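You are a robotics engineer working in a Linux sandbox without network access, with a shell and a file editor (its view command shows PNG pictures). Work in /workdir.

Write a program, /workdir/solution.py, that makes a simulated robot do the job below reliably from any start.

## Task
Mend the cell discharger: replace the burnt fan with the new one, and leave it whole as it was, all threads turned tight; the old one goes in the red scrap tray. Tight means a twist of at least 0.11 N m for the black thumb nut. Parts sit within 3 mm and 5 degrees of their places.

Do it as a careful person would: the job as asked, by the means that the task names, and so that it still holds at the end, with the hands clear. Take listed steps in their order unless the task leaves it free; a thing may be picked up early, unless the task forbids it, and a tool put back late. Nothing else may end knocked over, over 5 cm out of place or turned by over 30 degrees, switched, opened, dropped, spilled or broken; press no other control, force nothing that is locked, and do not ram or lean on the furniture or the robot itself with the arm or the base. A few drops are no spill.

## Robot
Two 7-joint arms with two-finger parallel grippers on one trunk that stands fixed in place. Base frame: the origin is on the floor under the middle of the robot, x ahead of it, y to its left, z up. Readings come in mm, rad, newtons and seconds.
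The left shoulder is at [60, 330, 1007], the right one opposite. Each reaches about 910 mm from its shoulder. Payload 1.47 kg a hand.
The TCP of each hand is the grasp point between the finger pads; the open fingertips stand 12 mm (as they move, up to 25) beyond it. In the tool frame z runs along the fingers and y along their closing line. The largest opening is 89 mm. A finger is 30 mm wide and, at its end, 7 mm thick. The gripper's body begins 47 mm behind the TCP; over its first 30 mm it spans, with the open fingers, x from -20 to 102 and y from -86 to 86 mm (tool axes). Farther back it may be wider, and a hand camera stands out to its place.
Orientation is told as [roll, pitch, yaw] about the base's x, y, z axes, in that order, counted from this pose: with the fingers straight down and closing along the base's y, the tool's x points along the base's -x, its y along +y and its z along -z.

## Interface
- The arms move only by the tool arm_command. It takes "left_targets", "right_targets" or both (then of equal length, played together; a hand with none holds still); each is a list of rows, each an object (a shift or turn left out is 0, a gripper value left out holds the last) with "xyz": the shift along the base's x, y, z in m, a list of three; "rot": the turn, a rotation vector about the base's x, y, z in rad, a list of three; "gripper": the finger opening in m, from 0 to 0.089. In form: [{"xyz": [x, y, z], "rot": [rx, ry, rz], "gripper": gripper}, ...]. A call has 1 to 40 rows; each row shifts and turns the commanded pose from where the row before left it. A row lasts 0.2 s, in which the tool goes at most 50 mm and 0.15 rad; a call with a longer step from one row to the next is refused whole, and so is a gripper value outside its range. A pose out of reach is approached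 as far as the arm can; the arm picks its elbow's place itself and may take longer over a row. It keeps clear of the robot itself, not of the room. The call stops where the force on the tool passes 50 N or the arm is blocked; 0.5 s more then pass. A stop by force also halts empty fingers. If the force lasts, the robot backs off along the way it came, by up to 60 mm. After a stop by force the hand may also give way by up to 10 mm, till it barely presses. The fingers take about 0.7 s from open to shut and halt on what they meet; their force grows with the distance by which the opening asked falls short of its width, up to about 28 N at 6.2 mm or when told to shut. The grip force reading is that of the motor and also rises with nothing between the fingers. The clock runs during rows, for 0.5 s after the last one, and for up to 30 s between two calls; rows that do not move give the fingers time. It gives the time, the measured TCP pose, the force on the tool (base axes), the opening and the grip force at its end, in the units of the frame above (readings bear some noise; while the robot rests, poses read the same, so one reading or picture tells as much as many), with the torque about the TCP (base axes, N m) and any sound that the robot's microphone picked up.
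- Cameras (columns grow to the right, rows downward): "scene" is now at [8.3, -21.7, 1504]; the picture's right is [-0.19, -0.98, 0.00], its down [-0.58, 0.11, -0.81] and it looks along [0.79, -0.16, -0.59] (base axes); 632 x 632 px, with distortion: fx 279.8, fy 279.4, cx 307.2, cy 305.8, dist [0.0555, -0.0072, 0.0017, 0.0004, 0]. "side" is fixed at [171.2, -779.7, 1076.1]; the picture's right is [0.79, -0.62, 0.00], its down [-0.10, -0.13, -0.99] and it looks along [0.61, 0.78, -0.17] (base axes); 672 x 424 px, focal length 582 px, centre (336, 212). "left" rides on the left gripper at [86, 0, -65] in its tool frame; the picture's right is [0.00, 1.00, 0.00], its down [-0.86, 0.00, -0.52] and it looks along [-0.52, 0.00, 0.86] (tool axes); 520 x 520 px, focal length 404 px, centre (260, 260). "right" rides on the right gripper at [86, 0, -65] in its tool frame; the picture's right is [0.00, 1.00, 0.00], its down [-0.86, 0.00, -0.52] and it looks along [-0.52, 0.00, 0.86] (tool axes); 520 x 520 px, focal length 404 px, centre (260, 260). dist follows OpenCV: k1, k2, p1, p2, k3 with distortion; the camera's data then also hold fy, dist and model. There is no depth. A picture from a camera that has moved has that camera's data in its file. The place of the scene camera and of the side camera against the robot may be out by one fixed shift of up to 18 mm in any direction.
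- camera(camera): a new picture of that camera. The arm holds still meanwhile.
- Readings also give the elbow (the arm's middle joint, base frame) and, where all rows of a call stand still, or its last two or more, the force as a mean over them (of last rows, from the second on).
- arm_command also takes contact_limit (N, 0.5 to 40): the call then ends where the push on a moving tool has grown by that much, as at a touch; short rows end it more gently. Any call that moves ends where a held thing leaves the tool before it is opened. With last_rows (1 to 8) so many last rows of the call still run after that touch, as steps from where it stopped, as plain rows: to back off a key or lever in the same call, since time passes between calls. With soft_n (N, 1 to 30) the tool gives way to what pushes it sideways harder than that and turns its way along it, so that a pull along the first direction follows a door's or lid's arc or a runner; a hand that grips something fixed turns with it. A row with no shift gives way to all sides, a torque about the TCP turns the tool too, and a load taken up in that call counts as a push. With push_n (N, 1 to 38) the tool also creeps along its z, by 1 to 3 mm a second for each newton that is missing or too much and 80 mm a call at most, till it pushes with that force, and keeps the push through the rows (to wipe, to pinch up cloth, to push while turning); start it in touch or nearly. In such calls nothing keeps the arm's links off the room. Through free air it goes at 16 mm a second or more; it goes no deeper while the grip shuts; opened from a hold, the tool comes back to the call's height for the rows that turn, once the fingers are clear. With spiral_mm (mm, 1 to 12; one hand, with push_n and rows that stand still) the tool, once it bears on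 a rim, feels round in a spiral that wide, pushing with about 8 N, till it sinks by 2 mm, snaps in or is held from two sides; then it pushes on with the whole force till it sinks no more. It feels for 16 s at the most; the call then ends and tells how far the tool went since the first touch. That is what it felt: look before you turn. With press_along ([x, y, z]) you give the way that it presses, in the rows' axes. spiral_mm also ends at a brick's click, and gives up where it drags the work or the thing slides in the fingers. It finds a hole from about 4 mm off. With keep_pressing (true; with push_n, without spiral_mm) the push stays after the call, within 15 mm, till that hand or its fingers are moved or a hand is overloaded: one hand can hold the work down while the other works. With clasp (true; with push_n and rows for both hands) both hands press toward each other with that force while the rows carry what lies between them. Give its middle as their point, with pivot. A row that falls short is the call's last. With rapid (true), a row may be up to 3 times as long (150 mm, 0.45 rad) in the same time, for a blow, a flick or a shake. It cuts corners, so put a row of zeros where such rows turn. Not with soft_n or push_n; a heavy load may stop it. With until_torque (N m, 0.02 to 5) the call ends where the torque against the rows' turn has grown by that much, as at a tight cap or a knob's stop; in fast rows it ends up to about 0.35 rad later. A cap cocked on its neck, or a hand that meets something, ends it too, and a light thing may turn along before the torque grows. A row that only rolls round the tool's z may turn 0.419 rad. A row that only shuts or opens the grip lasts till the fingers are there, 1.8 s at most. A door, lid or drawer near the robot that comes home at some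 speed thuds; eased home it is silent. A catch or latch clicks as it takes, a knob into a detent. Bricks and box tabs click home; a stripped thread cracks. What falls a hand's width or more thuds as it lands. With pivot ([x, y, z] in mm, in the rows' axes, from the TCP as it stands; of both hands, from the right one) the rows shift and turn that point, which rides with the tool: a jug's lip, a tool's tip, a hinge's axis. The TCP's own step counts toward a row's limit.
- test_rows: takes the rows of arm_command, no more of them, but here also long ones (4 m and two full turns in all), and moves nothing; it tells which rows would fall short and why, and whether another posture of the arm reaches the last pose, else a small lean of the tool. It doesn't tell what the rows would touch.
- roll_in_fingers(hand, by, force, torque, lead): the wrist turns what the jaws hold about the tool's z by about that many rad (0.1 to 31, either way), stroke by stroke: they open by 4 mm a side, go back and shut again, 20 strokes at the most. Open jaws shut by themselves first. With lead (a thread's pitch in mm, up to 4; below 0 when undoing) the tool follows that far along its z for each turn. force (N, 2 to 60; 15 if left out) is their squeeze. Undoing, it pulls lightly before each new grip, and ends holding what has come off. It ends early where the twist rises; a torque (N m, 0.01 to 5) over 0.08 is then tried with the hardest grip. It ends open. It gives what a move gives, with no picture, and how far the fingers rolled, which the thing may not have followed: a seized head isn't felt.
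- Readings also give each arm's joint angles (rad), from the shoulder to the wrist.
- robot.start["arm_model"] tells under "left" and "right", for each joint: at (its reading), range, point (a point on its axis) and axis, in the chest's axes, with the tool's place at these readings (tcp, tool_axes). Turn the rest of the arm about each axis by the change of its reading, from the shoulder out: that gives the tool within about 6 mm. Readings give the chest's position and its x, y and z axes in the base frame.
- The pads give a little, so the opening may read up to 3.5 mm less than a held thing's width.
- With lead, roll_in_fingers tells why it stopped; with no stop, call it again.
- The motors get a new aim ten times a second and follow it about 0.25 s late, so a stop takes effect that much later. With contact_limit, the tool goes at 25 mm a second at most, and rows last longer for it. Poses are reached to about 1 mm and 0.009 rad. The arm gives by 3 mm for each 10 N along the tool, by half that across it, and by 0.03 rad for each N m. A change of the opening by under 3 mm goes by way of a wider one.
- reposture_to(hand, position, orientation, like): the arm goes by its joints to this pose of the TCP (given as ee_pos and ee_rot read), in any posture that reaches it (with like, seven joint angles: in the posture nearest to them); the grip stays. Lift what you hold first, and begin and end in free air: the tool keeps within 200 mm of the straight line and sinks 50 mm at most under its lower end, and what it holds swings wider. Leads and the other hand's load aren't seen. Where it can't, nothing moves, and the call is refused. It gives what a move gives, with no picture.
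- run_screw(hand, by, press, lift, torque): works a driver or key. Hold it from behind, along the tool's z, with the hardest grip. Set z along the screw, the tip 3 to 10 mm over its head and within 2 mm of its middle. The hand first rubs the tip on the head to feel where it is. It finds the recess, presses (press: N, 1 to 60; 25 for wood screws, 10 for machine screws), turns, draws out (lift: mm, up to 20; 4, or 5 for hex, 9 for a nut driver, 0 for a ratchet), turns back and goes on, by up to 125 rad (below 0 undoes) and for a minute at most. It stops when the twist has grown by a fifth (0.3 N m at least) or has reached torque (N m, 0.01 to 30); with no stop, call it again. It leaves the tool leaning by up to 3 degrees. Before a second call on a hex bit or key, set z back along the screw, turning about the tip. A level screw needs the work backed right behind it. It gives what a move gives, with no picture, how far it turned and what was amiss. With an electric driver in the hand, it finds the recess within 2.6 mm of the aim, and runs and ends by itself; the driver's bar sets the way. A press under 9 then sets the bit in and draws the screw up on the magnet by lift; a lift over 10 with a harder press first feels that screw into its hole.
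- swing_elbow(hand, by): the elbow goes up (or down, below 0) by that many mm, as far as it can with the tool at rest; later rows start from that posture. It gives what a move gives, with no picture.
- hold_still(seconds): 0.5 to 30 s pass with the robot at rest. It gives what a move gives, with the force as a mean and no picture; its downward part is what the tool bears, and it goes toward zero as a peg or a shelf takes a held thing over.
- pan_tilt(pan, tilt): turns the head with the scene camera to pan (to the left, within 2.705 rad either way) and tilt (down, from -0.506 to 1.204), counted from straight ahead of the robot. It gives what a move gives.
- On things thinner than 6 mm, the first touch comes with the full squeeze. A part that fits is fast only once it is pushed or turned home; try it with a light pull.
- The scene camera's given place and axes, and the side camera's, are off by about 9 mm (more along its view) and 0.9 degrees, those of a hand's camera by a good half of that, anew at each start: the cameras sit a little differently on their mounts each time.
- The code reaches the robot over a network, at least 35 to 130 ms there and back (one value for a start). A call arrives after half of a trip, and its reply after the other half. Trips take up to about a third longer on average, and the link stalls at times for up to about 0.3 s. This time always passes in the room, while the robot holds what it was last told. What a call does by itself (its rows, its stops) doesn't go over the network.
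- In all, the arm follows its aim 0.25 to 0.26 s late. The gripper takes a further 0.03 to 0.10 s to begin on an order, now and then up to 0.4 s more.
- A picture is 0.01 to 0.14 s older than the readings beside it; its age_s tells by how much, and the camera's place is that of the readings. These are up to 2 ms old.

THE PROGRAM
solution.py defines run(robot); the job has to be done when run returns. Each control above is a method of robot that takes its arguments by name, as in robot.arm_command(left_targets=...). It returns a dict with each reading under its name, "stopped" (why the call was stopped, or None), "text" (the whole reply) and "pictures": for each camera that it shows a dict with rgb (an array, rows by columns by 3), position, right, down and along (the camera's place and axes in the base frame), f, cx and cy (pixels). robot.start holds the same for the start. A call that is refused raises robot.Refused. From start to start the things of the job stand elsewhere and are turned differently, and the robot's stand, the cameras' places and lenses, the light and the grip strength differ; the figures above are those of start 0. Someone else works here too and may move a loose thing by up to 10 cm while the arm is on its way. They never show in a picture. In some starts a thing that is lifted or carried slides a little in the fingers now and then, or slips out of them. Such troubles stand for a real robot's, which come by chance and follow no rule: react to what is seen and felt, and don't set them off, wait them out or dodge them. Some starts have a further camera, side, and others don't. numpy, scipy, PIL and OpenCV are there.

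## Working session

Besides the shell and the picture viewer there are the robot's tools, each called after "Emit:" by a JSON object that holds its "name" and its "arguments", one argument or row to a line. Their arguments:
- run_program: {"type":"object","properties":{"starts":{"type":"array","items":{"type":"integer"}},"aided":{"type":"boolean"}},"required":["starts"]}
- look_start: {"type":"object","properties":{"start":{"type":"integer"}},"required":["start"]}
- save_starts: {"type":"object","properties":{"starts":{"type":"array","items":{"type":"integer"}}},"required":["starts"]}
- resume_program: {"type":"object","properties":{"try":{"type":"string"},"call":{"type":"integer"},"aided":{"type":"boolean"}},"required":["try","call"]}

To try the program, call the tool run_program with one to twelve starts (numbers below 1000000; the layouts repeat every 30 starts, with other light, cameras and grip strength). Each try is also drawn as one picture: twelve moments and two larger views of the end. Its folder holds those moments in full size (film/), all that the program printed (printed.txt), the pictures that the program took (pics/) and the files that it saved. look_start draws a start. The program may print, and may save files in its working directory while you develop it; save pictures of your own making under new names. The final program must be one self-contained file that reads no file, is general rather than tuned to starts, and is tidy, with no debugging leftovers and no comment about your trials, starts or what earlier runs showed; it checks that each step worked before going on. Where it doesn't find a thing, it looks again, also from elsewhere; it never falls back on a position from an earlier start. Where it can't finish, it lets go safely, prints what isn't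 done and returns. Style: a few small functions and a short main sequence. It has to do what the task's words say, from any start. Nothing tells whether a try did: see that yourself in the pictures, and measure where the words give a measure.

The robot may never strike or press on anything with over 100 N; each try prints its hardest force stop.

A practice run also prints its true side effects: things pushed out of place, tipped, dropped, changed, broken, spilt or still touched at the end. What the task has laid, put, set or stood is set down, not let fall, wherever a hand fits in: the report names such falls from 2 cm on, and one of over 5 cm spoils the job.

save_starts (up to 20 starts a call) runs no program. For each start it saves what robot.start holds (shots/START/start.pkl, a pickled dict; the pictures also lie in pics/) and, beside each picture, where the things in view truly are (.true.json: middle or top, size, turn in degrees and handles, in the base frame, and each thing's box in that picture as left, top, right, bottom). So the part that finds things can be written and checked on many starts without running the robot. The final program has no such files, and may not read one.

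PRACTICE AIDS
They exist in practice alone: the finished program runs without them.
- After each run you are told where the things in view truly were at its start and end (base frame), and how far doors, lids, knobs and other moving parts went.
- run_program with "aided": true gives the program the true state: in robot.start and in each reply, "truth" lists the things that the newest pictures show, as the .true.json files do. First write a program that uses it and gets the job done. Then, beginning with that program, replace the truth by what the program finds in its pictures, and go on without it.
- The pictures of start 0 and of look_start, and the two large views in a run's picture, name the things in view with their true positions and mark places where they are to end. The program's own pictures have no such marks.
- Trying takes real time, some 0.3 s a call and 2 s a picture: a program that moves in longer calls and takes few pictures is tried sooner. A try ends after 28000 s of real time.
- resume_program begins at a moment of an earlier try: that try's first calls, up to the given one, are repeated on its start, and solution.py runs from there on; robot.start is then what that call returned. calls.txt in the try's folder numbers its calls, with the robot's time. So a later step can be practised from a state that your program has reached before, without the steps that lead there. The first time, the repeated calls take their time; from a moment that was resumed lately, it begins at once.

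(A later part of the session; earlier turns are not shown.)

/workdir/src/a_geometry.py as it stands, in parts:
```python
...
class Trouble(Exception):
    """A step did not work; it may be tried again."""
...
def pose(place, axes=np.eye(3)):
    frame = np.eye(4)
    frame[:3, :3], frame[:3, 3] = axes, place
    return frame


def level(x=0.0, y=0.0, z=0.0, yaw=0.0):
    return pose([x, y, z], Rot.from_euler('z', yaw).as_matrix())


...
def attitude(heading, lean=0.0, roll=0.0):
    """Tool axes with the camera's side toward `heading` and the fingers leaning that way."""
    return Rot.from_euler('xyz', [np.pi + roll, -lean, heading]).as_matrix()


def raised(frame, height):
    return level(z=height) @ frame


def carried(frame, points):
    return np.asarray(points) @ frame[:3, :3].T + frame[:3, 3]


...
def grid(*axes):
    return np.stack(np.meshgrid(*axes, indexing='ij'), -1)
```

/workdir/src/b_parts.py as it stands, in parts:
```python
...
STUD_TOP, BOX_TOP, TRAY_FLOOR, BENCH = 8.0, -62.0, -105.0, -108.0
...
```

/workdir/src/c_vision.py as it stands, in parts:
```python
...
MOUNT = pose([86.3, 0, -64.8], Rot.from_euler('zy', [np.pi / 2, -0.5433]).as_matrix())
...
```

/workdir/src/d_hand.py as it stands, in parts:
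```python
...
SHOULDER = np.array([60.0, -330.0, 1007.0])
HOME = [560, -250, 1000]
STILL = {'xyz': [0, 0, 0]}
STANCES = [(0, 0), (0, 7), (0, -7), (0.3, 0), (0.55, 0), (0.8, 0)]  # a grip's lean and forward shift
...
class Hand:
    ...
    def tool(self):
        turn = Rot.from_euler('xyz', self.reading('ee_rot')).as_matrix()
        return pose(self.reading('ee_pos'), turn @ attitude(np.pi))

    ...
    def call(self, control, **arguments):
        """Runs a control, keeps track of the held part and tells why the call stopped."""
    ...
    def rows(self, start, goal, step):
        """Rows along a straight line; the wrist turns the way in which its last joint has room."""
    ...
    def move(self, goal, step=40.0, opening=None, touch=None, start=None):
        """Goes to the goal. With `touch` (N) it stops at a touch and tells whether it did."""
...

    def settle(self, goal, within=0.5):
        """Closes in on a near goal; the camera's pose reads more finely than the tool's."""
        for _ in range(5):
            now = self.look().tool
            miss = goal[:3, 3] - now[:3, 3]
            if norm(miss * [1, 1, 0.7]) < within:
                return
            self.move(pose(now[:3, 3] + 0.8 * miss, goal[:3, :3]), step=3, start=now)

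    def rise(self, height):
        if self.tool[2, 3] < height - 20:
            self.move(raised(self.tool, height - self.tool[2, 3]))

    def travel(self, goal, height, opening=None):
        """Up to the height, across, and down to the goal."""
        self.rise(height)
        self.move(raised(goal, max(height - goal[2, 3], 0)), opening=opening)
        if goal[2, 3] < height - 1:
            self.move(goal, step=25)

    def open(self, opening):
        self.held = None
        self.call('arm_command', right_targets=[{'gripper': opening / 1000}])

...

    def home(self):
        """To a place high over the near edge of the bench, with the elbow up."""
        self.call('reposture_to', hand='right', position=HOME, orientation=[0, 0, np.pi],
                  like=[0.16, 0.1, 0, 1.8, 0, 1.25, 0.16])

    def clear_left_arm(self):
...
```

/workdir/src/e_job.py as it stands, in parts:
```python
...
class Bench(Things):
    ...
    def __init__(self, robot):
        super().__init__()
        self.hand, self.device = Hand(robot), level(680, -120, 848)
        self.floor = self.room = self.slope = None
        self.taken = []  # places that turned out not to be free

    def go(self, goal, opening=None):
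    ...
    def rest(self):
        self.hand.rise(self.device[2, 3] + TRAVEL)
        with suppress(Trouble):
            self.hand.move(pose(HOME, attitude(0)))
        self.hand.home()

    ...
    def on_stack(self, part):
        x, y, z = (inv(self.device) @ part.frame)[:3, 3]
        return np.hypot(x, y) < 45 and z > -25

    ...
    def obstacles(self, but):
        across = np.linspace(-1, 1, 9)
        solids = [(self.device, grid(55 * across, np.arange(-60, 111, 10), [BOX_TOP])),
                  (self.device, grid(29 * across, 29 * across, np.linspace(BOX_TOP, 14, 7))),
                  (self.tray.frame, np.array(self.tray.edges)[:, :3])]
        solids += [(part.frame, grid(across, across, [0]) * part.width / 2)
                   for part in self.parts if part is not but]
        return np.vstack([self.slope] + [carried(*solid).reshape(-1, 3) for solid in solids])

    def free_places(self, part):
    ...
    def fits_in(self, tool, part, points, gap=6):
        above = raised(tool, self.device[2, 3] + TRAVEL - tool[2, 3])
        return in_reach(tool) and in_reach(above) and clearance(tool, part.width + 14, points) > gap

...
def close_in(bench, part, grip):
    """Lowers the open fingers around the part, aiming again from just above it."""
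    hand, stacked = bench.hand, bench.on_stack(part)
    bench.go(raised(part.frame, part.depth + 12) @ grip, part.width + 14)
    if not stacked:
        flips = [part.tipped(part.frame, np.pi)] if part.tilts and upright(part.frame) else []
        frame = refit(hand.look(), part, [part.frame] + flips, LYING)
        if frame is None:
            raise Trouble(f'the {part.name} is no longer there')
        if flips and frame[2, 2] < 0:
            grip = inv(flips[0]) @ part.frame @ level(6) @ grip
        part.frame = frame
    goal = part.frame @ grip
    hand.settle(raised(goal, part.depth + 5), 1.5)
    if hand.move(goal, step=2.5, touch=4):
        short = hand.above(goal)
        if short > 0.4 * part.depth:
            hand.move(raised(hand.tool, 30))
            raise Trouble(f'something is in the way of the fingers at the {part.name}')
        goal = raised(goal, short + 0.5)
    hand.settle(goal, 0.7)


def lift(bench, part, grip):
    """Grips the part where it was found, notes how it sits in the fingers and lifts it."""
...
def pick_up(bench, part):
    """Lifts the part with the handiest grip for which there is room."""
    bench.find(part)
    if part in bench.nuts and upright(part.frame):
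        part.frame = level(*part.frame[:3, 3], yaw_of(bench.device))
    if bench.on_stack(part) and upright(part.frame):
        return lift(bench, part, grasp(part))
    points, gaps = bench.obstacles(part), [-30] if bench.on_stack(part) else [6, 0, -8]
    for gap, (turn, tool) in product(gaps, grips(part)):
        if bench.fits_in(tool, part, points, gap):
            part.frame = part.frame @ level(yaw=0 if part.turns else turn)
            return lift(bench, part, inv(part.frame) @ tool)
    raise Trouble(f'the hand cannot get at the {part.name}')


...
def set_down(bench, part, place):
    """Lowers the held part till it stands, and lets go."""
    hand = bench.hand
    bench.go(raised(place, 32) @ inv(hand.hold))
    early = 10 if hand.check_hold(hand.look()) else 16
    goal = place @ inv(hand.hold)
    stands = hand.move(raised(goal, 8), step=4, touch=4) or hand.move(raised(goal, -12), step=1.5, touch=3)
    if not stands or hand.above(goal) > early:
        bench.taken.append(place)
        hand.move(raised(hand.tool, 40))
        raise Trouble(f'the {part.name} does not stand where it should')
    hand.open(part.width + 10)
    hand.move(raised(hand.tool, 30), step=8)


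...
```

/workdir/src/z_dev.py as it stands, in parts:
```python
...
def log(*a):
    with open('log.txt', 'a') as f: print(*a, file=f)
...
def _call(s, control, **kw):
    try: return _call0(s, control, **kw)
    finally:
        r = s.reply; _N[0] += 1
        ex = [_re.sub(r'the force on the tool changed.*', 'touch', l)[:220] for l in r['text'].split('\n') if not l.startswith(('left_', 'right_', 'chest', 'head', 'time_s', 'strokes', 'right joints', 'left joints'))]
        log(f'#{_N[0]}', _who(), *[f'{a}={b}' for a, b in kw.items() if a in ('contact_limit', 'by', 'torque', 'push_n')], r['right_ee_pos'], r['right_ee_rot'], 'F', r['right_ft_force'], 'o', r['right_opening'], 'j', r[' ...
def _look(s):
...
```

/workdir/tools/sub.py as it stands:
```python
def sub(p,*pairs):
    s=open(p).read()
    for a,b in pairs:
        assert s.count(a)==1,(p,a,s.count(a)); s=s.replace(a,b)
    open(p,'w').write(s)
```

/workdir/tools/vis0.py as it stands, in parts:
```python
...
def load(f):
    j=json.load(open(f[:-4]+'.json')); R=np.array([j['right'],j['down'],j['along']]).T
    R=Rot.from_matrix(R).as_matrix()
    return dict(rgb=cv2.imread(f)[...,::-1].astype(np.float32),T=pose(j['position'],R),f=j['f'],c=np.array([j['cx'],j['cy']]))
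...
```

```bash
cd /workdir && cat > tools/ev.sh <<'EOF'
#!/bin/bash
# ev.sh run from_regex count : events only
sed -n "/$2/,\$p" /workdir/runs/$1/log.txt | grep -E "DROPPED|TROUBLE|seen|close_in>refit|SLID|ABOVE|stopped|reach|shut_on|STEP|home" | sed 's/F \[[^]]*\] //; s/ t [0-9.]*//; s/   FIT [a-z_>]*>/FIT /; s/  */ /g; s/right hand out of reach, approached as far as the arm can://; s/(1 is at the shoulder)//; s/(right hand)//; s/(the readings.*//; s/; the commanded.*//' | cut -c1-${4:-190} | head -${3:-40}
EOF
chmod +x tools/ev.sh; tools/ev.sh 018_start8 DROPPED 62; echo; tools/ev.sh 018_start11 DROPPED 36
```

```text
DROPPED 1.35 0 14 [([557.0, -190.0, 747.0], 180)]
==STEP <lambda> thumb nut
FIT refit [ 556.71 -189.41 739.95 -180. 0. 161.67] s0.94 [0.81, 0.53, 0.49]
#59 take>pick_up>lift>shut_on [562.7, -192.1, 766.5] [0.002, -0.002, 2.824] o 18.9 j 0.068 0.621
#67 take>park>set_down>move contact_limit=3 [621.6, -236.9, 764.0] [-0.019, 1.202, -2.84] o 18.9 j 0.895 -1.019 stopped in row 9 : touch
 ABOVE take>park>set_down -0.6
FIT refit [ 641.04 -230.56 749.93 -18.47 90. 0. ] s0.87 [0.64]
#89 take>pick_up>lift>shut_on [641.9, -229.8, 767.0] [0.0, 0.002, -2.821] o 19.1 j 0.838 0.309
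#97 take>park>set_down>move contact_limit=3 [623.2, -235.3, 763.3] [-0.012, 1.199, -2.833] o 19.0 j -0.15 0.11 stopped in row 9 : touch
 ABOVE take>park>set_down 0.3
FIT refit [ 629.95 -232.53 753.95 0. 0. -16.27] s0.94 [0.79, 0.53, 0.35]
#111 take>pick_up>lift>shut_on [629.7, -233.1, 767.5] [0.002, 0.002, 2.855] o 19.6 j -0.728 0.051
DROPPED 0.3 0 50 [([600.0, -213.0, 749.0], 90)]
==STEP <lambda> thumb nut
FIT refit [ 593.85 -218.09 749.93 134.2 90. 0. ] s0.93 [0.72]
#130 take>pick_up>lift>shut_on [593.4, -218.4, 768.0] [0.002, -0.005, 0.8] o 18.5 j -0.712 2.138
 SLID thumb nut [ 1.81 -0.24 -2.15 -0.71 -1.8 -1.86]
#138 take>park>set_down>move contact_limit=3 [623.2, -236.3, 763.8] [-0.052, 1.167, -2.846] o 18.5 j -0.531 -2.717 stopped in row 10 : touch
 ABOVE take>park>set_down -1.2
FIT refit [ 631.57 -232. 753.95 0. 0. -16.27] s0.93 [0.81, 0.51, 0.37]
#154 take>pick_up>lift>shut_on [631.5, -231.9, 767.4] [-0.002, -0.007, 2.861] o 19.6 j -1.065 -0.126
DROPPED 0.6 0.3 50 [([688.0, -189.0, 747.0], 180)]
==STEP <lambda> thumb nut
FIT refit [ 688.53 -188.38 753.95 0. 0. 73.73] s0.85 [0.7, 0.63, 0.63]
#179 lift>close_in>settle>move [689.1, -202.5, 794.1] [-0.002, 0.815, -1.855] o 33.7 j -0.695 -2.196 stops so far: 1, the hardest at 53 N stopped in row 3 : the force on the tool passed its 
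!!TROUBLE the arm stopped: stopped in row 3 : the force on the tool passed its limit at 53 N 
#182 rest>home [560.4, -250.3, 1000.5] [-0.002, -0.002, 3.14] o 33.7 j -0.014 0.157 stops so far: 1, the hardest at 53 N
FIT refit [ 688.83 -188.36 753.95 0. 0. 73.73] s0.79 [0.53, 0.51, 0.5]
#193 lift>close_in>settle>move [690.5, -201.7, 795.4] [-0.002, 0.819, -1.852] o 33.5 j 0.335 -2.026 stops so far: 2, the hardest at 53 N stopped in row 5 : the force on the tool passed its l
!!TROUBLE the arm stopped: stopped in row 5 : the force on the tool passed its limit at 50 N 
#196 rest>home [560.3, -249.8, 999.5] [0.002, -0.002, 3.138] o 33.5 j 0.042 0.168 stops so far: 2, the hardest at 53 N
#200 close_in>go>travel>move [685.3, -196.0, 799.8] [0.002, 0.799, -1.852] o 34.0 j 0.323 -2.014 stops so far: 3, the hardest at 53 N stopped in row 7 : the force on the tool passed its limi
!!TROUBLE the arm stopped: stopped in row 7 : the force on the tool passed its limit at 50 N 
#203 rest>home [560.5, -250.1, 1000.3] [0.0, 0.002, -3.141] o 34.0 j 0.033 0.161 stops so far: 3, the hardest at 53 N
FIT refit [ 688.45 -188.45 753.95 0. 0. 73.73] s0.75 [0.6, 0.5, 0.47]
#214 lift>close_in>settle>move [690.1, -201.8, 795.1] [-0.011, 0.817, -1.862] o 34.6 j 0.318 -2.025 stops so far: 4, the hardest at 53 N stopped in row 4 : the force on the tool passed its l
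!!TROUBLE the arm stopped: stopped in row 4 : the force on the tool passed its limit at 51 N 
#217 rest>home [560.0, -250.4, 1000.6] [-0.003, -0.002, -3.142] o 34.2 j 0.023 0.157 stops so far: 4, the hardest at 53 N
FIT refit [ 688.86 -188.51 753.95 0. 0. 73.73] s0.81 [0.66, 0.54, 0.5]
#228 lift>close_in>settle>move [690.1, -202.0, 794.8] [-0.005, 0.812, -1.855] o 33.6 j 0.328 -2.021 stops so far: 5, the hardest at 53 N stopped in row 5 : the force on the tool passed its l
!!TROUBLE the arm stopped: stopped in row 5 : the force on the tool passed its limit at 50 N 
#231 rest>home [560.3, -249.7, 999.9] [0.002, -0.002, -3.14] o 33.6 j 0.037 0.162 stops so far: 5, the hardest at 53 N
FIT refit [ 688.55 -188.5 753.95 0. 0. 73.73] s0.79 [0.66, 0.57, 0.5]
#244 lift>close_in>settle>move [690.0, -201.3, 795.5] [0.0, 0.82, -1.857] o 34.5 j 0.332 -2.033 stops so far: 6, the hardest at 53 N stopped in row 2 : the force on the tool passed its limit
!!TROUBLE the arm stopped: stopped in row 2 : the force on the tool passed its limit at 53 N 
#247 rest>home [560.5, -249.7, 999.6] [0.002, 0.004, -3.142] o 33.4 j 0.038 0.164 stops so far: 6, the hardest at 53 N
#251 close_in>go>travel>move [685.6, -195.4, 800.4] [0.0, 0.808, -1.855] o 34.5 j 0.326 -2.019 stops so far: 7, the hardest at 53 N stopped in row 7 : the force on the tool passed its limit 
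!!TROUBLE the arm stopped: stopped in row 7 : the force on the tool passed its limit at 50 N 
#254 rest>home [559.8, -249.6, 999.9] [-0.001, 0.003, -3.138] o 34.5 j 0.033 0.157 stops so far: 7, the hardest at 53 N
FIT refit [ 688.65 -188.5 753.95 0. 0. 73.73] s0.85 [0.69, 0.61, 0.51]
#267 lift>close_in>settle>move [690.9, -201.5, 795.1] [-0.007, 0.822, -1.857] o 34.4 j 0.316 -2.035 stops so far: 8, the hardest at 55 N stopped in row 3 : the force on the tool passed its l
!!TROUBLE the arm stopped: stopped in row 3 : the force on the tool passed its limit at 55 N 
==STEP screw_on thumb nut
#268 go>travel>rise>move [692.9, -205.3, 801.6] [0.012, 0.831, -1.845] o 34.4 j 0.323 -2.044 stops so far: 8, the hardest at 55 N stopped in row 1 : the held thing left the tool
!!TROUBLE the arm stopped: stopped in row 1 : the held thing left the tool
#271 rest>home [560.2, -249.5, 1000.2] [0.002, 0.002, 3.14] o 34.4 j 0.021 0.166 stops so far: 8, the hardest at 55 N
FIT refit [ 688.48 -188.5 753.95 0. 0. 73.73] s0.79 [0.6, 0.59, 0.54]
#280 lift>close_in>settle>move [687.3, -199.4, 797.0] [0.014, 0.821, -1.836] o 33.2 j 0.326 -2.051 stops so far: 8, the hardest at 55 N stopped in row 2 : the held thing left the tool
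!!TROUBLE the arm stopped: stopped in row 2 : the held thing left the tool
#283 rest>home [560.2, -250.6, 999.9] [-0.002, 0.0, 3.138] o 33.2 j 0.033 0.162 stops so far: 8, the hardest at 55 N
FIT refit [ 688.71 -188.53 753.95 0. 0. 73.73] s0.75 [0.64, 0.63, 0.49]
#296 lift>close_in>settle>move [689.5, -203.2, 792.8] [-0.012, 0.817, -1.863] o 34.3 j 0.339 -2.023 stops so far: 9, the hardest at 56 N stopped in row 3 : the force on the tool passed its l

DROPPED 1.35 0 14 [([536.0, -213.0, 747.0], 180)]
==STEP <lambda> thumb nut
FIT refit [ 535.76 -212.34 740.5 -180. 0. -179.65] s0.90 [0.73, 0.53, 0.46]
#68 take>pick_up>lift>shut_on [541.2, -213.1, 768.2] [-0.004, -0.005, -3.138] o 18.4 j 0.517 0.496
 SLID thumb nut [ 2.69 0.02 1.02 -0. 0. -0. ]
#76 take>park>set_down>move contact_limit=3 [538.1, -202.2, 763.7] [-0.003, 1.204, 3.11] o 18.4 j 0.77 2.693 stopped in row 11 : touch
 ABOVE take>park>set_down -3.9
FIT refit [ 558.37 -202.68 750.48 1.17 90. 0. ] s0.79 [0.66]
#92 take>pick_up>lift>shut_on [559.8, -203.3, 769.0] [-0.003, 0.002, 3.124] o 19.1 j 2.049 2.765
#100 take>park>set_down>move contact_limit=3 [541.3, -201.8, 764.0] [0.017, 1.201, 3.129] o 18.6 j 0.88 2.574 stopped in row 8 : touch
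 ABOVE take>park>set_down 0.3
FIT refit [ 550.83 -201.58 754.5 0. 0. -1.35] s0.97 [0.82, 0.57, 0.41]
#116 take>pick_up>lift>shut_on [550.8, -202.0, 768.5] [-0.002, 0.003, 3.117] o 19.2 j 2.079 2.768
#120 go>travel>move [658.5, -240.9, 902.6] [-0.005, 0.192, -3.089] o 19.2 j 1.923 2.974  row 6 (row 6: the arm is stretched; short by 7.0 mm and 0.017 rad)
!!TROUBLE the arm fell short
!!TROUBLE the robot refused: it found no way there; nothing moved
#122 rest>home [558.7, -249.1, 999.1] [-0.007, 0.0, -3.14] o 19.2 j 1.969 2.857
!!TROUBLE the robot refused: it found no way there; nothing moved
#124 rest>home [559.8, -250.0, 1000.1] [-0.007, 0.0, -3.14] o 18.9 j 1.967 2.859
!!TROUBLE the robot refused: it found no way there; nothing moved
#126 rest>home [559.8, -250.0, 1000.1] [-0.007, 0.0, -3.14] o 18.9 j 1.967 2.859
!!TROUBLE the robot refused: it found no way there; nothing moved
#128 rest>home [561.0, -250.0, 999.7] [-0.007, 0.0, -3.14] o 18.9 j 1.969 2.862
!!TROUBLE the robot refused: it found no way there; nothing moved
#130 rest>home [558.9, -250.2, 999.8] [-0.007, 0.0, -3.14] o 18.9 j 1.963 2.855
!!TROUBLE the robot refused: it found no way there; nothing moved
#132 rest>home [560.3, -249.8, 1000.1] [-0.007, 0.0, -3.14] o 18.9 j 1.965 2.861
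!!TROUBLE the robot refused: it found no way there; nothing moved
#134 rest>home [560.4, -251.2, 1000.2] [-0.007, 0.0, -3.14] o 18.9 j 1.965 2.857
==STEP screw_on thumb nut
#135 set_down>go>travel>move [591.6, -251.2, 976.6] [0.005, 0.007, -1.827] o 18.9 j 2.738 1.871  row 10 (row 10: joint 3, 5, 6 at its end ; short by 4.0 mm and 0.07 rad)
!!TROUBLE the arm fell short
!!TROUBLE the robot refused: it found no way there; nothing moved
#138 rest>home [560.6, -251.3, 1001.7] [-0.003, -0.003, 3.14] o 18.9 j 2.88 -3.081
!!TROUBLE the robot refused: it found no way there; nothing moved
#140 rest>home [558.8, -249.8, 999.8] [-0.003, -0.003, 3.14] o 18.9 j 2.878 -3.079
```

```bash
cd /workdir && python - <<'EOF'
import json,glob
j=json.load(open(sorted(glob.glob('shots/0/pics/*scene.true.json')+glob.glob('shots/0/*scene.true.json'))[0]))
for t in (j if isinstance(j,list) else j.get('things',j)): print({k:t[k] for k in t if k in('name','size','centre')})
EOF
sed -n '118,126p' runs/018_start11/calls.txt | cut -c1-150; cp solution.py /tmp/sol_keep.py; cat > solution.py <<'EOF'
import numpy as np
def run(robot):
    def p(r): print(r['right_ee_pos'], r['right_ee_rot'], r['right_joint angles'], r['right_elbow'], r['stopped'], r['right_opening'])
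    p(robot.start)
    try:
        p(robot.swing_elbow(hand='right', by=600))
    except robot.Refused as e: print(e)
    try:
        p(robot.reposture_to(hand='right', position=[560,-250,1000], orientation=[0,0,np.pi], like=[0.16, 0.1, 0, 1.8, 0, 1.25, 0.16]))
    except robot.Refused as e: print(e)
EOF
```

```text
{'name': 'cell discharger', 'centre': [678.0, -58.0, 798.0], 'size': [170.0, 110.0, 116.0]}
{'name': 'new fan', 'centre': [793.0, -269.0, 750.0], 'size': [50.0, 50.0, 20.0]}
{'name': 'dust filter', 'centre': [676.0, -83.0, 836.0], 'size': [53.0, 53.0, 8.0]}
{'name': 'fan guard', 'centre': [676.0, -83.0, 844.0], 'size': [56.0, 56.0, 8.0]}
{'name': 'black thumb nut', 'centre': [658.0, -61.0, 855.0], 'size': [20.0, 20.0, 14.0]}
{'name': 'black thumb nut', 'centre': [694.0, -104.0, 855.0], 'size': [20.0, 20.0, 14.0]}
{'name': 'burnt fan', 'centre': [676.0, -83.0, 822.0], 'size': [50.0, 50.0, 20.0]}
{'name': 'scrap', 'size': [104.0, 124.0]}
{'name': 'red scrap tray', 'centre': [703.0, 132.0, 754.0], 'size': [110.0, 130.0, 28.0]}
118 387.0 s camera
119 388.9 s arm_command
120 391.2 s arm_command
121 393.0 s arm_command
122 395.4 s arm_command
123 396.6 s arm_command
124 397.9 s arm_command
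125 399.2 s arm_command
126 400.4 s arm_command
```

Emit:
{"name": "resume_program", "arguments": {
  "try": "018_start11",
  "call": 122
}}

```text
start 11: the program ran to its end; ended at 396 s after 2 calls; force stops 0; side effects: dc nut1 is still touched; picture: runs/019_start11/film.png
truly, at the start (base frame, mm): cell discharger middle [656.0, -98.0, 798.0], turned -91.0 degrees; new fan middle [611.0, -266.0, 750.0], turned 140.0 degrees; dust filter middle [655.0, -123.0, 836.0], turned -91.0 degrees; fan guard middle [655.0, -123.0, 844.0], turned -91.0 degrees; black thumb nut middle [636.0, -102.0, 855.0], turned -91.0 degrees; black thumb nut middle [675.0, -143.0, 855.0], turned -91.0 degrees; burnt fan middle [655.0, -123.0, 822.0], turned -91.0 degrees; scrap top [636.0, 127.0, 744.0], turned -85.0 degrees; red scrap tray middle [636.0, 127.0, 754.0], turned -85.0 degrees
truly, at the end (base frame, mm): cell discharger middle [656.0, -98.0, 798.0], turned -91.0 degrees; new fan middle [611.0, -266.0, 750.0], turned 140.0 degrees; dust filter middle [656.0, -123.0, 836.0], turned -91.0 degrees; fan guard middle [656.0, -123.0, 844.0], turned -91.0 degrees; black thumb nut middle [636.0, -102.0, 855.0], turned -91.0 degrees; black thumb nut middle [574.0, -253.0, 977.0], turned 113.0 degrees; burnt fan middle [656.0, -123.0, 822.0], turned -91.0 degrees; scrap top [636.0, 127.0, 744.0], turned -85.0 degrees; discharger leaflet middle [899.0, -317.0, 873.0], turned -90.0 degrees
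[569.7, -253.6, 997.4] [-0.016, 0.037, -3.131] [-2.553, -0.965, 1.883, 0.972, -2.208, -1.655, 2.808] [298.1, -232.9, 1162.6] None 18.6
600 is not a number from -400 to 400
it found no way there; nothing moved
```

```bash
cd /workdir && cat > solution.py <<'EOF'
import numpy as np
def run(robot):
    def p(r): print(r['right_ee_pos'], r['right_ee_rot'], r['right_joint angles'], r['right_elbow'], r['stopped'], r['right_opening'], r['time_s'])
    def t(f,**k):
        try: p(f(hand='right',**k)); return True
        except robot.Refused as e: print(e)
    H=dict(position=[560,-250,1000], orientation=[0,0,np.pi], like=[0.16, 0.1, 0, 1.8, 0, 1.25, 0.16])
    for k in range(3):
        t(robot.swing_elbow,by=400)
        if t(robot.reposture_to,**H): break
EOF
```

```text
(no output)
```

Emit:
{"name": "resume_program", "arguments": {
  "try": "018_start11",
  "call": 122
}}

```text
start 11: the program ran to its end; ended at 399 s after 6 calls; force stops 0; side effects: dc nut1 is still touched; picture: runs/020_start11/film.png
truly, at the start (base frame, mm): cell discharger middle [656.0, -98.0, 798.0], turned -91.0 degrees; new fan middle [611.0, -266.0, 750.0], turned 140.0 degrees; dust filter middle [655.0, -123.0, 836.0], turned -91.0 degrees; fan guard middle [655.0, -123.0, 844.0], turned -91.0 degrees; black thumb nut middle [636.0, -102.0, 855.0], turned -91.0 degrees; black thumb nut middle [675.0, -143.0, 855.0], turned -91.0 degrees; burnt fan middle [655.0, -123.0, 822.0], turned -91.0 degrees; scrap top [636.0, 127.0, 744.0], turned -85.0 degrees; red scrap tray middle [636.0, 127.0, 754.0], turned -85.0 degrees
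truly, at the end (base frame, mm): cell discharger middle [656.0, -98.0, 798.0], turned -91.0 degrees; new fan middle [611.0, -266.0, 750.0], turned 140.0 degrees; dust filter middle [656.0, -123.0, 836.0], turned -91.0 degrees; fan guard middle [656.0, -123.0, 844.0], turned -91.0 degrees; black thumb nut middle [636.0, -102.0, 855.0], turned -91.0 degrees; black thumb nut middle [574.0, -253.0, 977.0], turned 113.0 degrees; burnt fan middle [656.0, -123.0, 822.0], turned -91.0 degrees; scrap top [636.0, 127.0, 744.0], turned -85.0 degrees; discharger leaflet middle [899.0, -317.0, 873.0], turned -90.0 degrees
[569.8, -253.5, 997.5] [-0.016, 0.037, -3.131] [-2.656, -0.841, 2.262, 0.93, -2.508, -1.555, 2.95] [290.8, -256.5, 1174.3] None 18.6 397.1
it found no way there; nothing moved
[569.9, -253.4, 997.7] [-0.016, 0.037, -3.131] [-2.744, -0.789, 2.51, 0.909, -2.69, -1.517, 3.042] [289.1, -269.8, 1182.6] None 18.6 398.3
it found no way there; nothing moved
[569.9, -253.5, 997.3] [-0.016, 0.035, -3.131] [-2.744, -0.791, 2.508, 0.909, -2.688, -1.517, 3.042] [292.8, -266.6, 1183.7] None 18.6 399.2
it found no way there; nothing moved
```

```bash
cd /workdir && for d in runs/015_start*; do grep -o " j [-0-9.]* " $d/log.txt | awk '{a=$2<0?-$2:$2; if(a>m)m=a} END{printf "%.2f ", m}'; done; cat > solution.py <<'EOF'
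import numpy as np
def run(robot):
    def p(r): print(r['right_ee_pos'], r['right_ee_rot'], r['right_joint angles'], r['stopped'], r['time_s'])
    def t(f,**k):
        try: p(f(hand='right',**k)); return True
        except robot.Refused as e: print('no',end=' ')
    L=[0.16, 0.1, 0, 1.8, 0, 1.25, 0.16]
    def go(pos,lean,like=L): return t(robot.reposture_to,position=pos,orientation=[0,lean,np.pi],**({'like':like} if like else {}))
    for pos,lean in (([560,-250,1150],0),([450,-300,1000],0),([600,-250,1050],.6),([650,-250,1050],1.2),([650,-250,1200],1.2),([650,-250,1250],1.57)):
        if go(pos,lean): break
    go([560,-250,1000],0)
    for x in (540,650,540):
        print('--',x)
        go([x,-230,950],1.2)
        p(robot.arm_command(right_targets=[{'xyz':[0,0,-.02]}]*8))
        p(robot.arm_command(right_targets=[{'xyz':[0,0,.02]}]*8))
        go([560,-250,1000],0)
EOF
```

```text
0.85 0.83 0.84 0.89 0.89 0.81 0.98 2.34 0.69 0.87 0.75 2.42 
```

Emit:
{"name": "resume_program", "arguments": {
  "try": "018_start11",
  "call": 122
}}

```text
start 11: the program ran to its end; ended at 436 s after 19 calls; force stops 0; side effects: dc nut1 is still touched; picture: runs/021_start11/film.png
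truly, at the start (base frame, mm): cell discharger middle [656.0, -98.0, 798.0], turned -91.0 degrees; new fan middle [611.0, -266.0, 750.0], turned 140.0 degrees; dust filter middle [655.0, -123.0, 836.0], turned -91.0 degrees; fan guard middle [655.0, -123.0, 844.0], turned -91.0 degrees; black thumb nut middle [636.0, -102.0, 855.0], turned -91.0 degrees; black thumb nut middle [675.0, -143.0, 855.0], turned -91.0 degrees; burnt fan middle [655.0, -123.0, 822.0], turned -91.0 degrees; scrap top [636.0, 127.0, 744.0], turned -85.0 degrees; red scrap tray middle [636.0, 127.0, 754.0], turned -85.0 degrees
truly, at the end (base frame, mm): cell discharger middle [656.0, -98.0, 798.0], turned -91.0 degrees; new fan middle [611.0, -266.0, 750.0], turned 140.0 degrees; dust filter middle [656.0, -123.0, 836.0], turned -91.0 degrees; fan guard middle [656.0, -123.0, 844.0], turned -91.0 degrees; black thumb nut middle [636.0, -102.0, 855.0], turned -91.0 degrees; black thumb nut middle [563.0, -250.0, 983.0], turned 113.0 degrees; burnt fan middle [656.0, -123.0, 822.0], turned -91.0 degrees; scrap top [636.0, 127.0, 744.0], turned -85.0 degrees; discharger leaflet middle [899.0, -317.0, 873.0], turned -90.0 degrees
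no no no no no [649.6, -250.2, 1250.1] [0.407, 1.567, -2.731] [-1.515, -0.724, 1.152, 2.196, -0.628, -0.688, 1.218] None 399.2
[559.5, -250.0, 999.7] [-0.002, 0.002, 3.138] [0.136, 0.099, 0.024, 1.829, -0.002, 1.211, 0.164] None 403.0
-- 540
[539.5, -230.7, 949.5] [0.002, 1.197, -3.138] [-1.424, -0.677, 1.669, 2.817, -0.044, -0.869, 0.744] None 406.5
[541.9, -229.6, 788.4] [-0.002, 1.198, -3.14] [-1.836, -1.223, 2.283, 2.621, 0.29, -1.178, 1.005] None 408.7
[540.1, -230.6, 949.6] [0.0, 1.198, -3.14] [-1.426, -0.677, 1.667, 2.815, -0.047, -0.869, 0.747] None 410.9
[559.6, -250.1, 999.8] [0.002, 0.003, 3.138] [0.133, 0.099, 0.028, 1.827, -0.005, 1.211, 0.166] None 414.4
-- 650
[649.7, -229.8, 949.6] [0.004, 1.203, -3.138] [0.883, 0.443, -0.651, 2.429, 0.222, -0.798, 0.192] None 417.4
[650.2, -230.8, 789.0] [0.002, 1.203, -3.14] [0.724, 0.983, -0.483, 2.248, 0.262, -1.094, 0.419] None 419.6
[649.4, -230.8, 948.6] [0.005, 1.201, -3.138] [0.887, 0.447, -0.658, 2.431, 0.216, -0.798, 0.201] None 421.8
[560.1, -250.6, 1000.5] [-0.004, 0.0, 3.14] [0.222, 0.103, -0.07, 1.822, 0.012, 1.218, 0.15] None 424.8
-- 540
[539.5, -230.3, 949.5] [-0.003, 1.196, 3.136] [-1.417, -0.674, 1.665, 2.817, -0.04, -0.86, 0.742] None 428.2
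[539.7, -229.9, 788.8] [-0.01, 1.202, 3.129] [-1.831, -1.227, 2.286, 2.627, 0.302, -1.18, 1.012] None 430.4
[539.3, -230.0, 949.3] [-0.009, 1.201, 3.133] [-1.421, -0.684, 1.67, 2.819, -0.038, -0.869, 0.752] None 432.6
[559.9, -250.4, 999.5] [-0.004, -0.002, -3.14] [0.113, 0.103, 0.044, 1.824, 0.0, 1.216, 0.155] None 436.1
```

```bash
cd /workdir && cat > /tmp/ed5.py <<'EOF'
import sys,re; sys.path.insert(0,'/workdir/tools')
from sub import sub
sub('/workdir/src/d_hand.py',
("HOME = [560, -250, 1000]\n","""HOME, ALOFT = pose([560, -250, 1000], attitude(0)), pose([650, -250, 1250], attitude(0, 1.55))
POSTURE = [0.16, 0.1, 0, 1.8, 0, 1.25, 0.16]  # elbow up, and room in all joints
"""),
('''            self.move(pose(now[:3, 3] + 0.8 * miss, goal[:3, :3]), step=3, start=now)
''','''            self.approach(pose(now[:3, 3] + 0.8 * miss, goal[:3, :3]), step=3, start=now)
'''),
('''    def settle(self''','''    def approach(self, goal, **how):
        if self.move(goal, touch=10, **how):
            raise Trouble('something is in the way of the hand')

    def settle(self'''),
('''        """Up to the height, across, and down to the goal."""
        self.rise(height)
''','''        """Up to the height, across, and down to the goal; a steep lean may flip the wrist in rows."""
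        if max(self.tool[2, 2], goal[2, 2]) > -np.cos(0.7):
            with suppress(Trouble):
                self.rise(height + 50)
                self.swing(raised(goal, max(height + 50 - goal[2, 3], 0)))
        self.rise(height)
'''),
("            self.move(goal, step=25)\n","            self.approach(goal, step=5)\n"),
('''    def home(self):
        """To a place high over the near edge of the bench, with the elbow up."""
        self.call('reposture_to', hand='right', position=HOME, orientation=[0, 0, np.pi],
                  like=[0.16, 0.1, 0, 1.8, 0, 1.25, 0.16])
''','''    def swing(self, goal):
        """Goes to a goal in free air by the joints."""
        turn = Rot.from_matrix(goal[:3, :3] @ attitude(np.pi).T).as_euler('xyz')
        self.call('reposture_to', hand='right', position=goal[:3, 3].tolist(),
                  orientation=turn.tolist(), like=POSTURE)

    def home(self):
        """To a place high over the near edge of the bench; a flipped wrist unwinds aloft."""
        try:
            self.swing(HOME)
        except Trouble:
            self.swing(ALOFT)
            self.swing(HOME)
'''))
sub('/workdir/src/e_job.py',
("            self.hand.move(pose(HOME, attitude(0)))\n","            self.go(HOME)\n"),
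("""        self.taken = []  # places that turned out not to be free
""","""        self.taken, self.barred = [], []  # places that turned out not to be free, grips that failed
"""),
('''        across = np.linspace(-1, 1, 9)
        solids = [(self.device, grid(55 * across, np.arange(-60, 111, 10), [BOX_TOP])),
                  (self.device, grid(29 * across, 29 * across, np.linspace(BOX_TOP, 14, 7))),
                  (self.tray.frame, np.array(self.tray.edges)[:, :3])]
        solids += [(part.frame, grid(across, across, [0]) * part.width / 2)
                   for part in self.parts if part is not but]
        return np.vstack([self.slope] + [carried(*solid).reshape(-1, 3) for solid in solids])
''','''        """Points on and under the tops of all known things."""
        across = np.linspace(-1, 1, 9)
        tops = [(self.device, grid(55 * across, np.arange(-60, 111, 10), [BOX_TOP])),
                (self.device, grid(28 * across, 28 * across, [14])),
                (self.tray.frame, np.array(self.tray.edges)[:, :3])]
        tops += [(part.frame, grid(across, across, [0]) * part.width / 2)
                 for part in self.parts if part is not but and not self.on_stack(part)]
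        points = np.vstack([carried(*top).reshape(-1, 3) for top in tops])
        points = np.vstack([points - [0, 0, depth] for depth in range(0, 120, 12)])
        return np.vstack([self.slope, points[points[:, 2] > self.floor[2, 3] + 8]])
'''),
('''        if bench.fits_in(tool, part, points, gap):
            part.frame = part.frame @ level(yaw=0 if part.turns else turn)
            return lift(bench, part, inv(part.frame) @ tool)
''','''        camera = carried(tool, MOUNT[:3, 3])
        if all(norm(camera - old) > 5 for old in bench.barred) and bench.fits_in(tool, part, points, gap):
            bench.barred.append(camera)
            part.frame = part.frame @ level(yaw=0 if part.turns else turn)
            lift(bench, part, inv(part.frame) @ tool)
            return bench.barred.clear()
'''),
("[6, 0, -8]","[6, 0, -5]"),
('''    bench.go(raised(place, 32) @ inv(hand.hold))
    early =''','''    bench.taken.append(place)
    bench.go(raised(place, 32) @ inv(hand.hold))
    early ='''),
('''        bench.taken.append(place)
        hand.move(raised(hand.tool, 40))
        raise Trouble(f'the {part.name} does not stand where it should')
''','''        raise Trouble(f'the {part.name} does not stand where it should')
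    bench.taken.pop()
'''),
('''            hand.move(raised(hand.tool, 30))
            raise Trouble(f'something is in the way''','''            raise Trouble(f'something is in the way'''))
sub('/workdir/src/z_dev.py',("'j', r['right_joint angles'][2], r['right_joint angles'][6]","'j', *[round(r['right_joint angles'][k], 1) for k in (2, 4, 6)]"))
EOF
python /tmp/ed5.py; python tools/plan.py 013 | cut -c1-120;  python tools/plan.py 018 | cut -c1-120; tools/build.sh nutdrop
```

```text
013_start0 0.3s ['tray pitch0 turn0', 'new lean0.30 turn89']
013_start2 0.5s ['tray pitch0 turn0', 'new lean0.30 turn0']
013_start3 0.2s ['tray pitch0 turn0', 'new lean0.55 turn-89']
013_start5 0.4s ['tray pitch0 turn0']
013_start10 0.2s ['tray pitch0 turn0']
013_start14 0.3s ['tray pitch0 turn0', 'new lean0.30 turn0']
013_start18 0.3s ['tray pitch0 turn0']
013_start20 0.3s ['tray pitch0 turn0', 'new lean0.30 turn180']
013_start24 0.4s ['tray pitch0 turn0', 'new lean0.80 turn180']
013_start27 0.2s ['tray pitch0 turn0']
013_start28 0.1s ['tray pitch0 turn0']
013_start29 0.1s ['tray pitch0 turn0']
018_start8 0.1s ['tray pitch0 turn0']
018_start11 0.1s ['tray pitch0 turn0']
1035 solution.py
```

Emit:
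{"name": "run_program", "arguments": {
  "starts": [8,11],
  "aided": true
}}

```text
start 8: the program ran to its end; ended at 1358 s after 438 calls; force stops 0; side effects: none; picture: runs/022_start8/film.png
truly, at the start (base frame, mm): cell discharger middle [694.0, -87.0, 798.0], turned -106.0 degrees; new fan middle [566.0, -83.0, 750.0], turned 122.0 degrees; dust filter middle [687.0, -111.0, 836.0], turned -106.0 degrees; fan guard middle [687.0, -111.0, 844.0], turned -106.0 degrees; black thumb nut middle [674.0, -86.0, 855.0], turned -106.0 degrees; black thumb nut middle [701.0, -136.0, 855.0], turned -106.0 degrees; burnt fan middle [687.0, -111.0, 822.0], turned -106.0 degrees; scrap top [659.0, 105.0, 744.0], turned -72.0 degrees
truly, at the end (base frame, mm): cell discharger middle [694.0, -88.0, 798.0], turned -106.0 degrees; new fan middle [566.0, -83.0, 750.0], turned 122.0 degrees; dust filter middle [687.0, -112.0, 836.0], turned -106.0 degrees; fan guard middle [687.0, -112.0, 844.0], turned -106.0 degrees; black thumb nut middle [674.0, -87.0, 855.0], turned -106.0 degrees; black thumb nut middle [701.0, -136.0, 855.0], turned 80.0 degrees; burnt fan middle [687.0, -112.0, 822.0], turned -106.0 degrees; scrap top [659.0, 105.0, 744.0], turned -72.0 degrees; discharger leaflet middle [899.0, -317.0, 873.0], turned -90.0 degrees; red scrap tray middle [659.0, 105.0, 754.0], turned -72.0 degrees
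screw_on: the thumb nut is no longer there

start 11: the program ran to its end; ended at 1150 s after 392 calls; force stops 0; side effects: none; picture: runs/022_start11/film.png
truly, at the start (base frame, mm): cell discharger middle [656.0, -98.0, 798.0], turned -91.0 degrees; new fan middle [611.0, -266.0, 750.0], turned 140.0 degrees; dust filter middle [655.0, -123.0, 836.0], turned -91.0 degrees; fan guard middle [655.0, -123.0, 844.0], turned -91.0 degrees; black thumb nut middle [636.0, -102.0, 855.0], turned -91.0 degrees; black thumb nut middle [675.0, -143.0, 855.0], turned -91.0 degrees; burnt fan middle [655.0, -123.0, 822.0], turned -91.0 degrees; scrap top [636.0, 127.0, 744.0], turned -85.0 degrees; red scrap tray middle [636.0, 127.0, 754.0], turned -85.0 degrees
truly, at the end (base frame, mm): cell discharger middle [656.0, -98.0, 798.0], turned -91.0 degrees; new fan middle [611.0, -266.0, 750.0], turned 140.0 degrees; dust filter middle [656.0, -123.0, 836.0], turned -91.0 degrees; fan guard middle [656.0, -123.0, 844.0], turned -91.0 degrees; black thumb nut middle [636.0, -102.0, 855.0], turned -91.0 degrees; black thumb nut middle [532.0, 166.0, 749.0], turned 178.0 degrees; burnt fan middle [656.0, -123.0, 822.0], turned -91.0 degrees; scrap top [636.0, 127.0, 744.0], turned -85.0 degrees; discharger leaflet middle [899.0, -317.0, 873.0], turned -90.0 degrees
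<lambda>: the thumb nut is no longer there
<lambda>: the thumb nut left the fingers
<lambda>: the thumb nut left the fingers
<lambda>: the arm stopped: stopped in row 1 (right hand): the held thing left the tool; the commanded pose is now the measured one
<lambda>: the thumb nut does not stand where it should
<lambda>: the thumb nut does not stand where it should
<lambda>: the thumb nut does not stand where it should
<lambda>: the thumb nut does not stand where it should
screw_on: the thumb nut does not stand where it should
screw_on: the thumb nut does not stand where it should
screw_on: the thumb nut does not stand where it should
screw_on: the thumb nut does not stand where it should
screw_on: the thumb nut does not stand where it should
screw_on: the thumb nut does not stand where it should
screw_on: the thumb nut does not stand where it should
screw_on: the thumb nut does not stand where it should
rest: the thumb nut does not stand where it should
rest: the thumb nut does not stand where it should
rest: the thumb nut does not stand where it should
rest: the thumb nut does not stand where it should
rest: the thumb nut does not stand where it should
rest: the thumb nut does not stand where it should
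rest: the thumb nut does not stand where it should
rest: the thumb nut does not stand where it should
```

```bash
cd /workdir && tools/ev.sh 022_start11 DROPPED 75 175; grep -E "DROPPED|shut_on|TROUBLE" runs/022_start8/log.txt | cut -c1-80
```

```text
DROPPED 1.35 0 14 [([529.0, -205.0, 749.0], 90)]
==STEP <lambda> thumb nut
FIT refit [ 533. -209.89 753.66 0. 48.7 -23.95] s0.00 [-0.15]
!!TROUBLE the thumb nut is no longer there
#79 rest>home>swing [560.1, -249.5, 1000.0] [-0.002, 0.0, 3.139] o 33.9 j -0.0 0.0 0.2
FIT refit [ 573.52 -142.01 749.8 -90. 0. 170.95] s0.47 [0.34]
#92 take>pick_up>lift>shut_on [567.2, -134.2, 768.2] [0.0, 0.003, -0.161] o 14.4 j -0.1 0.1 -2.7
!!TROUBLE the thumb nut left the fingers
#97 go>travel>approach>move contact_limit=10 [715.7, -251.5, 838.0] [-0.003, -0.098, 3.117] o 0.0 j -0.6 0.5 -0.1 stopped in row 15 : the held thing left the tool
#100 rest>home>swing [560.0, -250.4, 1000.1] [0.004, -0.002, 3.14] o 0.0 j -0.0 0.0 0.2
FIT refit [ 686.68 -245.91 749.8 -90.38 90. 0. ] s0.96 [0.82]
#115 take>pick_up>lift>shut_on [686.1, -253.0, 771.6] [-0.002, 0.3, -1.562] o 18.4 j 0.2 0.2 -1.7
 SLID thumb nut [ 0.61 0.11 -1.64 -0.8 -7.81 0.53]
#124 take>park>set_down>move contact_limit=3 [539.4, -201.6, 765.9] [-0.009, 1.07, 3.098] o 18.4 j 2.2 0.2 1.2 stopped in row 9 : touch
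 ABOVE take>park>set_down -0.1
FIT refit [ 561.41 -202.09 753.66 0. 48.7 -0.67] s0.69 [0.54]
#141 take>pick_up>lift>shut_on [565.4, -202.4, 768.4] [-0.005, 0.0, 3.124] o 18.9 j 0.8 -0.7 0.7
!!TROUBLE the thumb nut left the fingers
#148 rest>rise>move [548.0, -202.1, 799.7] [0.002, 0.845, 3.121] o 0.0 j 2.2 -0.1 0.8 stopped in row 1 : the held thing left the tool
!!TROUBLE the arm stopped: stopped in row 1 : the held thing left the tool
#153 rest>home>swing [560.1, -249.9, 999.8] [0.0, -0.002, 3.141] o 0.0 j 0.0 -0.0 0.2
FIT refit [ 601.2 -207.44 749.8 -90. 0. -99.32] s0.62 [0.47]
#168 take>pick_up>lift>shut_on [593.9, -207.3, 768.2] [-0.003, 0.0, 1.407] o 13.8 j 0.1 -0.1 2.0
#176 take>park>set_down>move contact_limit=3 [678.0, -323.3, 768.2] [-0.002, -0.101, 3.117] o 13.8 j 0.3 -0.3 0.2 stopped in row 7 : touch
 ABOVE take>park>set_down 1.2
FIT refit [ 677.2 -324.35 753.66 -0. 48.7 -39.27] s0.44 [0.32]
#194 take>pick_up>lift>shut_on [680.6, -327.0, 768.2] [0.003, 0.002, 2.455] o 20.0 j 0.3 -0.2 0.8
 SLID thumb nut [ 0. -0. 1.33 -0. 0. -0. ]
#202 take>park>set_down>move contact_limit=4 [670.3, -319.3, 782.1] [0.007, 0.855, 2.522] o 10.4 j -1.0 -0.3 1.4 stopped in row 7 : touch
 ABOVE take>park>set_down 18.1
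!!TROUBLE the thumb nut does not stand where it should
#207 rest>home>swing [559.8, -250.1, 1000.2] [-0.004, 0.0, -3.142] o 10.4 j -0.0 0.0 0.2
#212 park>set_down>move contact_limit=4 [567.5, -341.9, 782.4] [0.005, 0.852, 3.121] o 10.4 j 0.0 0.0 -0.0 stopped in row 6 : touch
 ABOVE park>set_down 18.4
!!TROUBLE the thumb nut does not stand where it should
#217 rest>home>swing [559.6, -250.2, 1000.3] [0.0, 0.0, -3.14] o 10.4 j 0.0 0.0 0.2
#222 park>set_down>move contact_limit=4 [547.4, 9.2, 782.3] [-0.003, 0.85, 3.115] o 10.4 j -1.1 -1.0 2.1 stopped in row 6 : touch
 ABOVE park>set_down 18.3
!!TROUBLE the thumb nut does not stand where it should
#227 rest>home>swing [560.3, -250.4, 1000.5] [0.002, 0.0, 3.138] o 10.4 j -0.0 0.0 0.2
#232 park>set_down>move contact_limit=4 [732.6, -378.3, 782.4] [0.002, 0.85, -1.963] o 10.4 j 1.2 -0.5 -1.3 stopped in row 5 : touch
 ABOVE park>set_down 18.4
!!TROUBLE the thumb nut does not stand where it should
==STEP screw_on thumb nut
#238 park>set_down>move contact_limit=4 [637.1, -391.5, 782.5] [-0.002, 0.852, 3.115] o 10.4 j 0.5 0.2 -0.5 stopped in row 6 : touch
 ABOVE park>set_down 18.5
!!TROUBLE the thumb nut does not stand where it should
#243 rest>home>swing [560.2, -250.0, 1000.0] [0.002, -0.002, -3.142] o 10.4 j 0.0 -0.0 0.2
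#248 park>set_down>move contact_limit=4 [567.8, -421.6, 782.5] [-0.003, 0.85, 3.115] o 10.4 j -2.3 0.2 -0.7 stopped in row 5 : touch
 ABOVE park>set_down 18.5
!!TROUBLE the thumb nut does not stand where it should
#253 rest>home>swing [559.9, -250.2, 1000.0] [-0.002, 0.005, -3.14] o 10.4 j -0.0 0.0 0.2
#258 park>set_down>move contact_limit=4 [742.2, -310.1, 782.7] [0.002, 0.85, -1.967] o 10.4 j 1.1 -0.3 -1.4 stopped in row 6 : touch
 ABOVE park>set_down 18.7
!!TROUBLE the thumb nut does not stand where it should
#263 rest>home>swing [560.3, -249.2, 999.8] [-0.002, 0.0, 3.14] o 10.1 j 0.0 -0.0 0.2
#268 park>set_down>move contact_limit=4 [697.6, -433.0, 783.0] [0.0, 0.852, 3.117] o 10.1 j 0.2 -0.1 -0.2 stopped in row 5 : touch
 ABOVE park>set_down 19.0
!!TROUBLE the thumb nut does not stand where it should
#273 rest>home>swing [560.0, -250.0, 1000.4] [0.0, 0.003, 3.139] o 10.1 j 0.0 -0.0 0.2
#278 park>set_down>move contact_limit=4 [538.6, -296.7, 782.9] [0.002, 0.848, -2.566] o 10.1 j -2.0 0.2 -1.3 stopped in row 6 : touch
 ABOVE park>set_down 18.9
!!TROUBLE the thumb nut does not stand where it should
#283 rest>home>swing [559.8, -249.8, 999.7] [0.002, -0.002, -3.142] o 10.1 j -0.0 0.0 0.2
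#288 park>set_down>move contact_limit=4 [529.3, -147.5, 782.9] [-0.002, 0.853, 2.515] o 10.1 j 1.9 1.1 0.8 stopped in row 6 : touch
 ABOVE park>set_down 18.9
!!TROUBLE the thumb nut does not stand where it should
#293 rest>home>swing [560.0, -250.4, 1000.3] [0.0, 0.002, 3.14] o 10.1 j 0.0 -0.0 0.2
!!TROUBLE the robot refused: it found no way there; nothing moved
#298 park>set_down>move contact_limit=4 [529.1, -75.6, 782.6] [-0.002, 0.848, -2.569] o 10.1 j -0.5 2.8 -2.6 stopped in row 5 : touch
 ABOVE park>set_down 18.6
!!TROUBLE the thumb nut does not stand where it should
!!TROUBLE the robot refused: it found no way there; nothing moved
#303 rest>home>swing [560.6, -250.5, 1000.4] [-0.002, 0.0, -3.14] o 10.1 j -0.0 0.0 0.2
#308 park>set_down>move contact_limit=4 [539.4, 53.5, 784.0] [-0.002, 0.854, -2.566] o 10.1 j -0.4 -0.1 0.3 stopped in row 5 : touch
!!TROUBLE the robot refused: it found no way there; nothing moved
DROPPED 1.35 0 14 [([565.0, -249.0, 747.0], 0)]
#60 take>pick_up>lift>shut_on [564.1, -249.2, 767.2] [0.0, 0.003, 2.859] F [0.2,
DROPPED 0.3 0 50 [([720.0, -213.0, 747.0], 180)]
#93 take>pick_up>lift>shut_on [721.6, -218.1, 768.3] [-0.004, -0.005, 1.831] F [
!!TROUBLE the robot refused: it found no way there; nothing moved
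#119 take>pick_up>lift>shut_on [640.4, -231.3, 767.5] [-0.001, -0.006, -2.777] F
#147 take>pick_up>lift>shut_on [632.1, -232.2, 768.1] [0.005, 0.005, 2.859] F [-
DROPPED 0.6 0.3 50 [([685.0, -317.0, 749.0], 90)]
#170 take>pick_up>lift>shut_on [678.7, -319.8, 770.7] [-0.01, 0.803, -2.729] F [
#195 take>pick_up>lift>shut_on [658.5, -246.6, 766.7] [0.003, -0.002, 2.862] F [
DROPPED 0.9 -0.3 40 [([626.0, -223.0, 747.0], 0)]
#216 take>pick_up>lift>shut_on [625.3, -222.5, 768.2] [0.0, 0.0, 2.857] F [-0.2,
DROPPED 0 0 100 [([681.0, -211.0, 747.0], 180)]
#234 take>pick_up>lift>shut_on [678.8, -216.5, 767.4] [0.005, 0.0, 1.312] F [-0.
#258 take>pick_up>lift>shut_on [640.1, -229.2, 767.0] [0.0, 0.0, -2.822] F [-0.4
#284 take>pick_up>lift>shut_on [631.6, -232.5, 767.4] [0.0, -0.002, 2.856] F [-0
DROPPED 0.4 0 100 [([654.0, -181.0, 749.0], 90)]
#308 take>pick_up>lift>shut_on [649.0, -187.0, 767.7] [0.0, -0.002, 1.005] F [-0
!!TROUBLE the robot refused: it found no way there; nothing moved
!!TROUBLE the thumb nut is no longer there
#352 take>pick_up>lift>shut_on [631.1, -240.3, 767.8] [0.003, 0.0, 1.283] F [0.4
!!TROUBLE the robot refused: it found no way there; nothing moved
#376 take>pick_up>lift>shut_on [637.8, -230.5, 770.4] [-0.003, 0.3, -1.964] F [0
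!!TROUBLE the robot refused: it found no way there; nothing moved
#400 take>pick_up>lift>shut_on [636.5, -231.2, 767.8] [-0.005, -0.002, 2.857] F 
```

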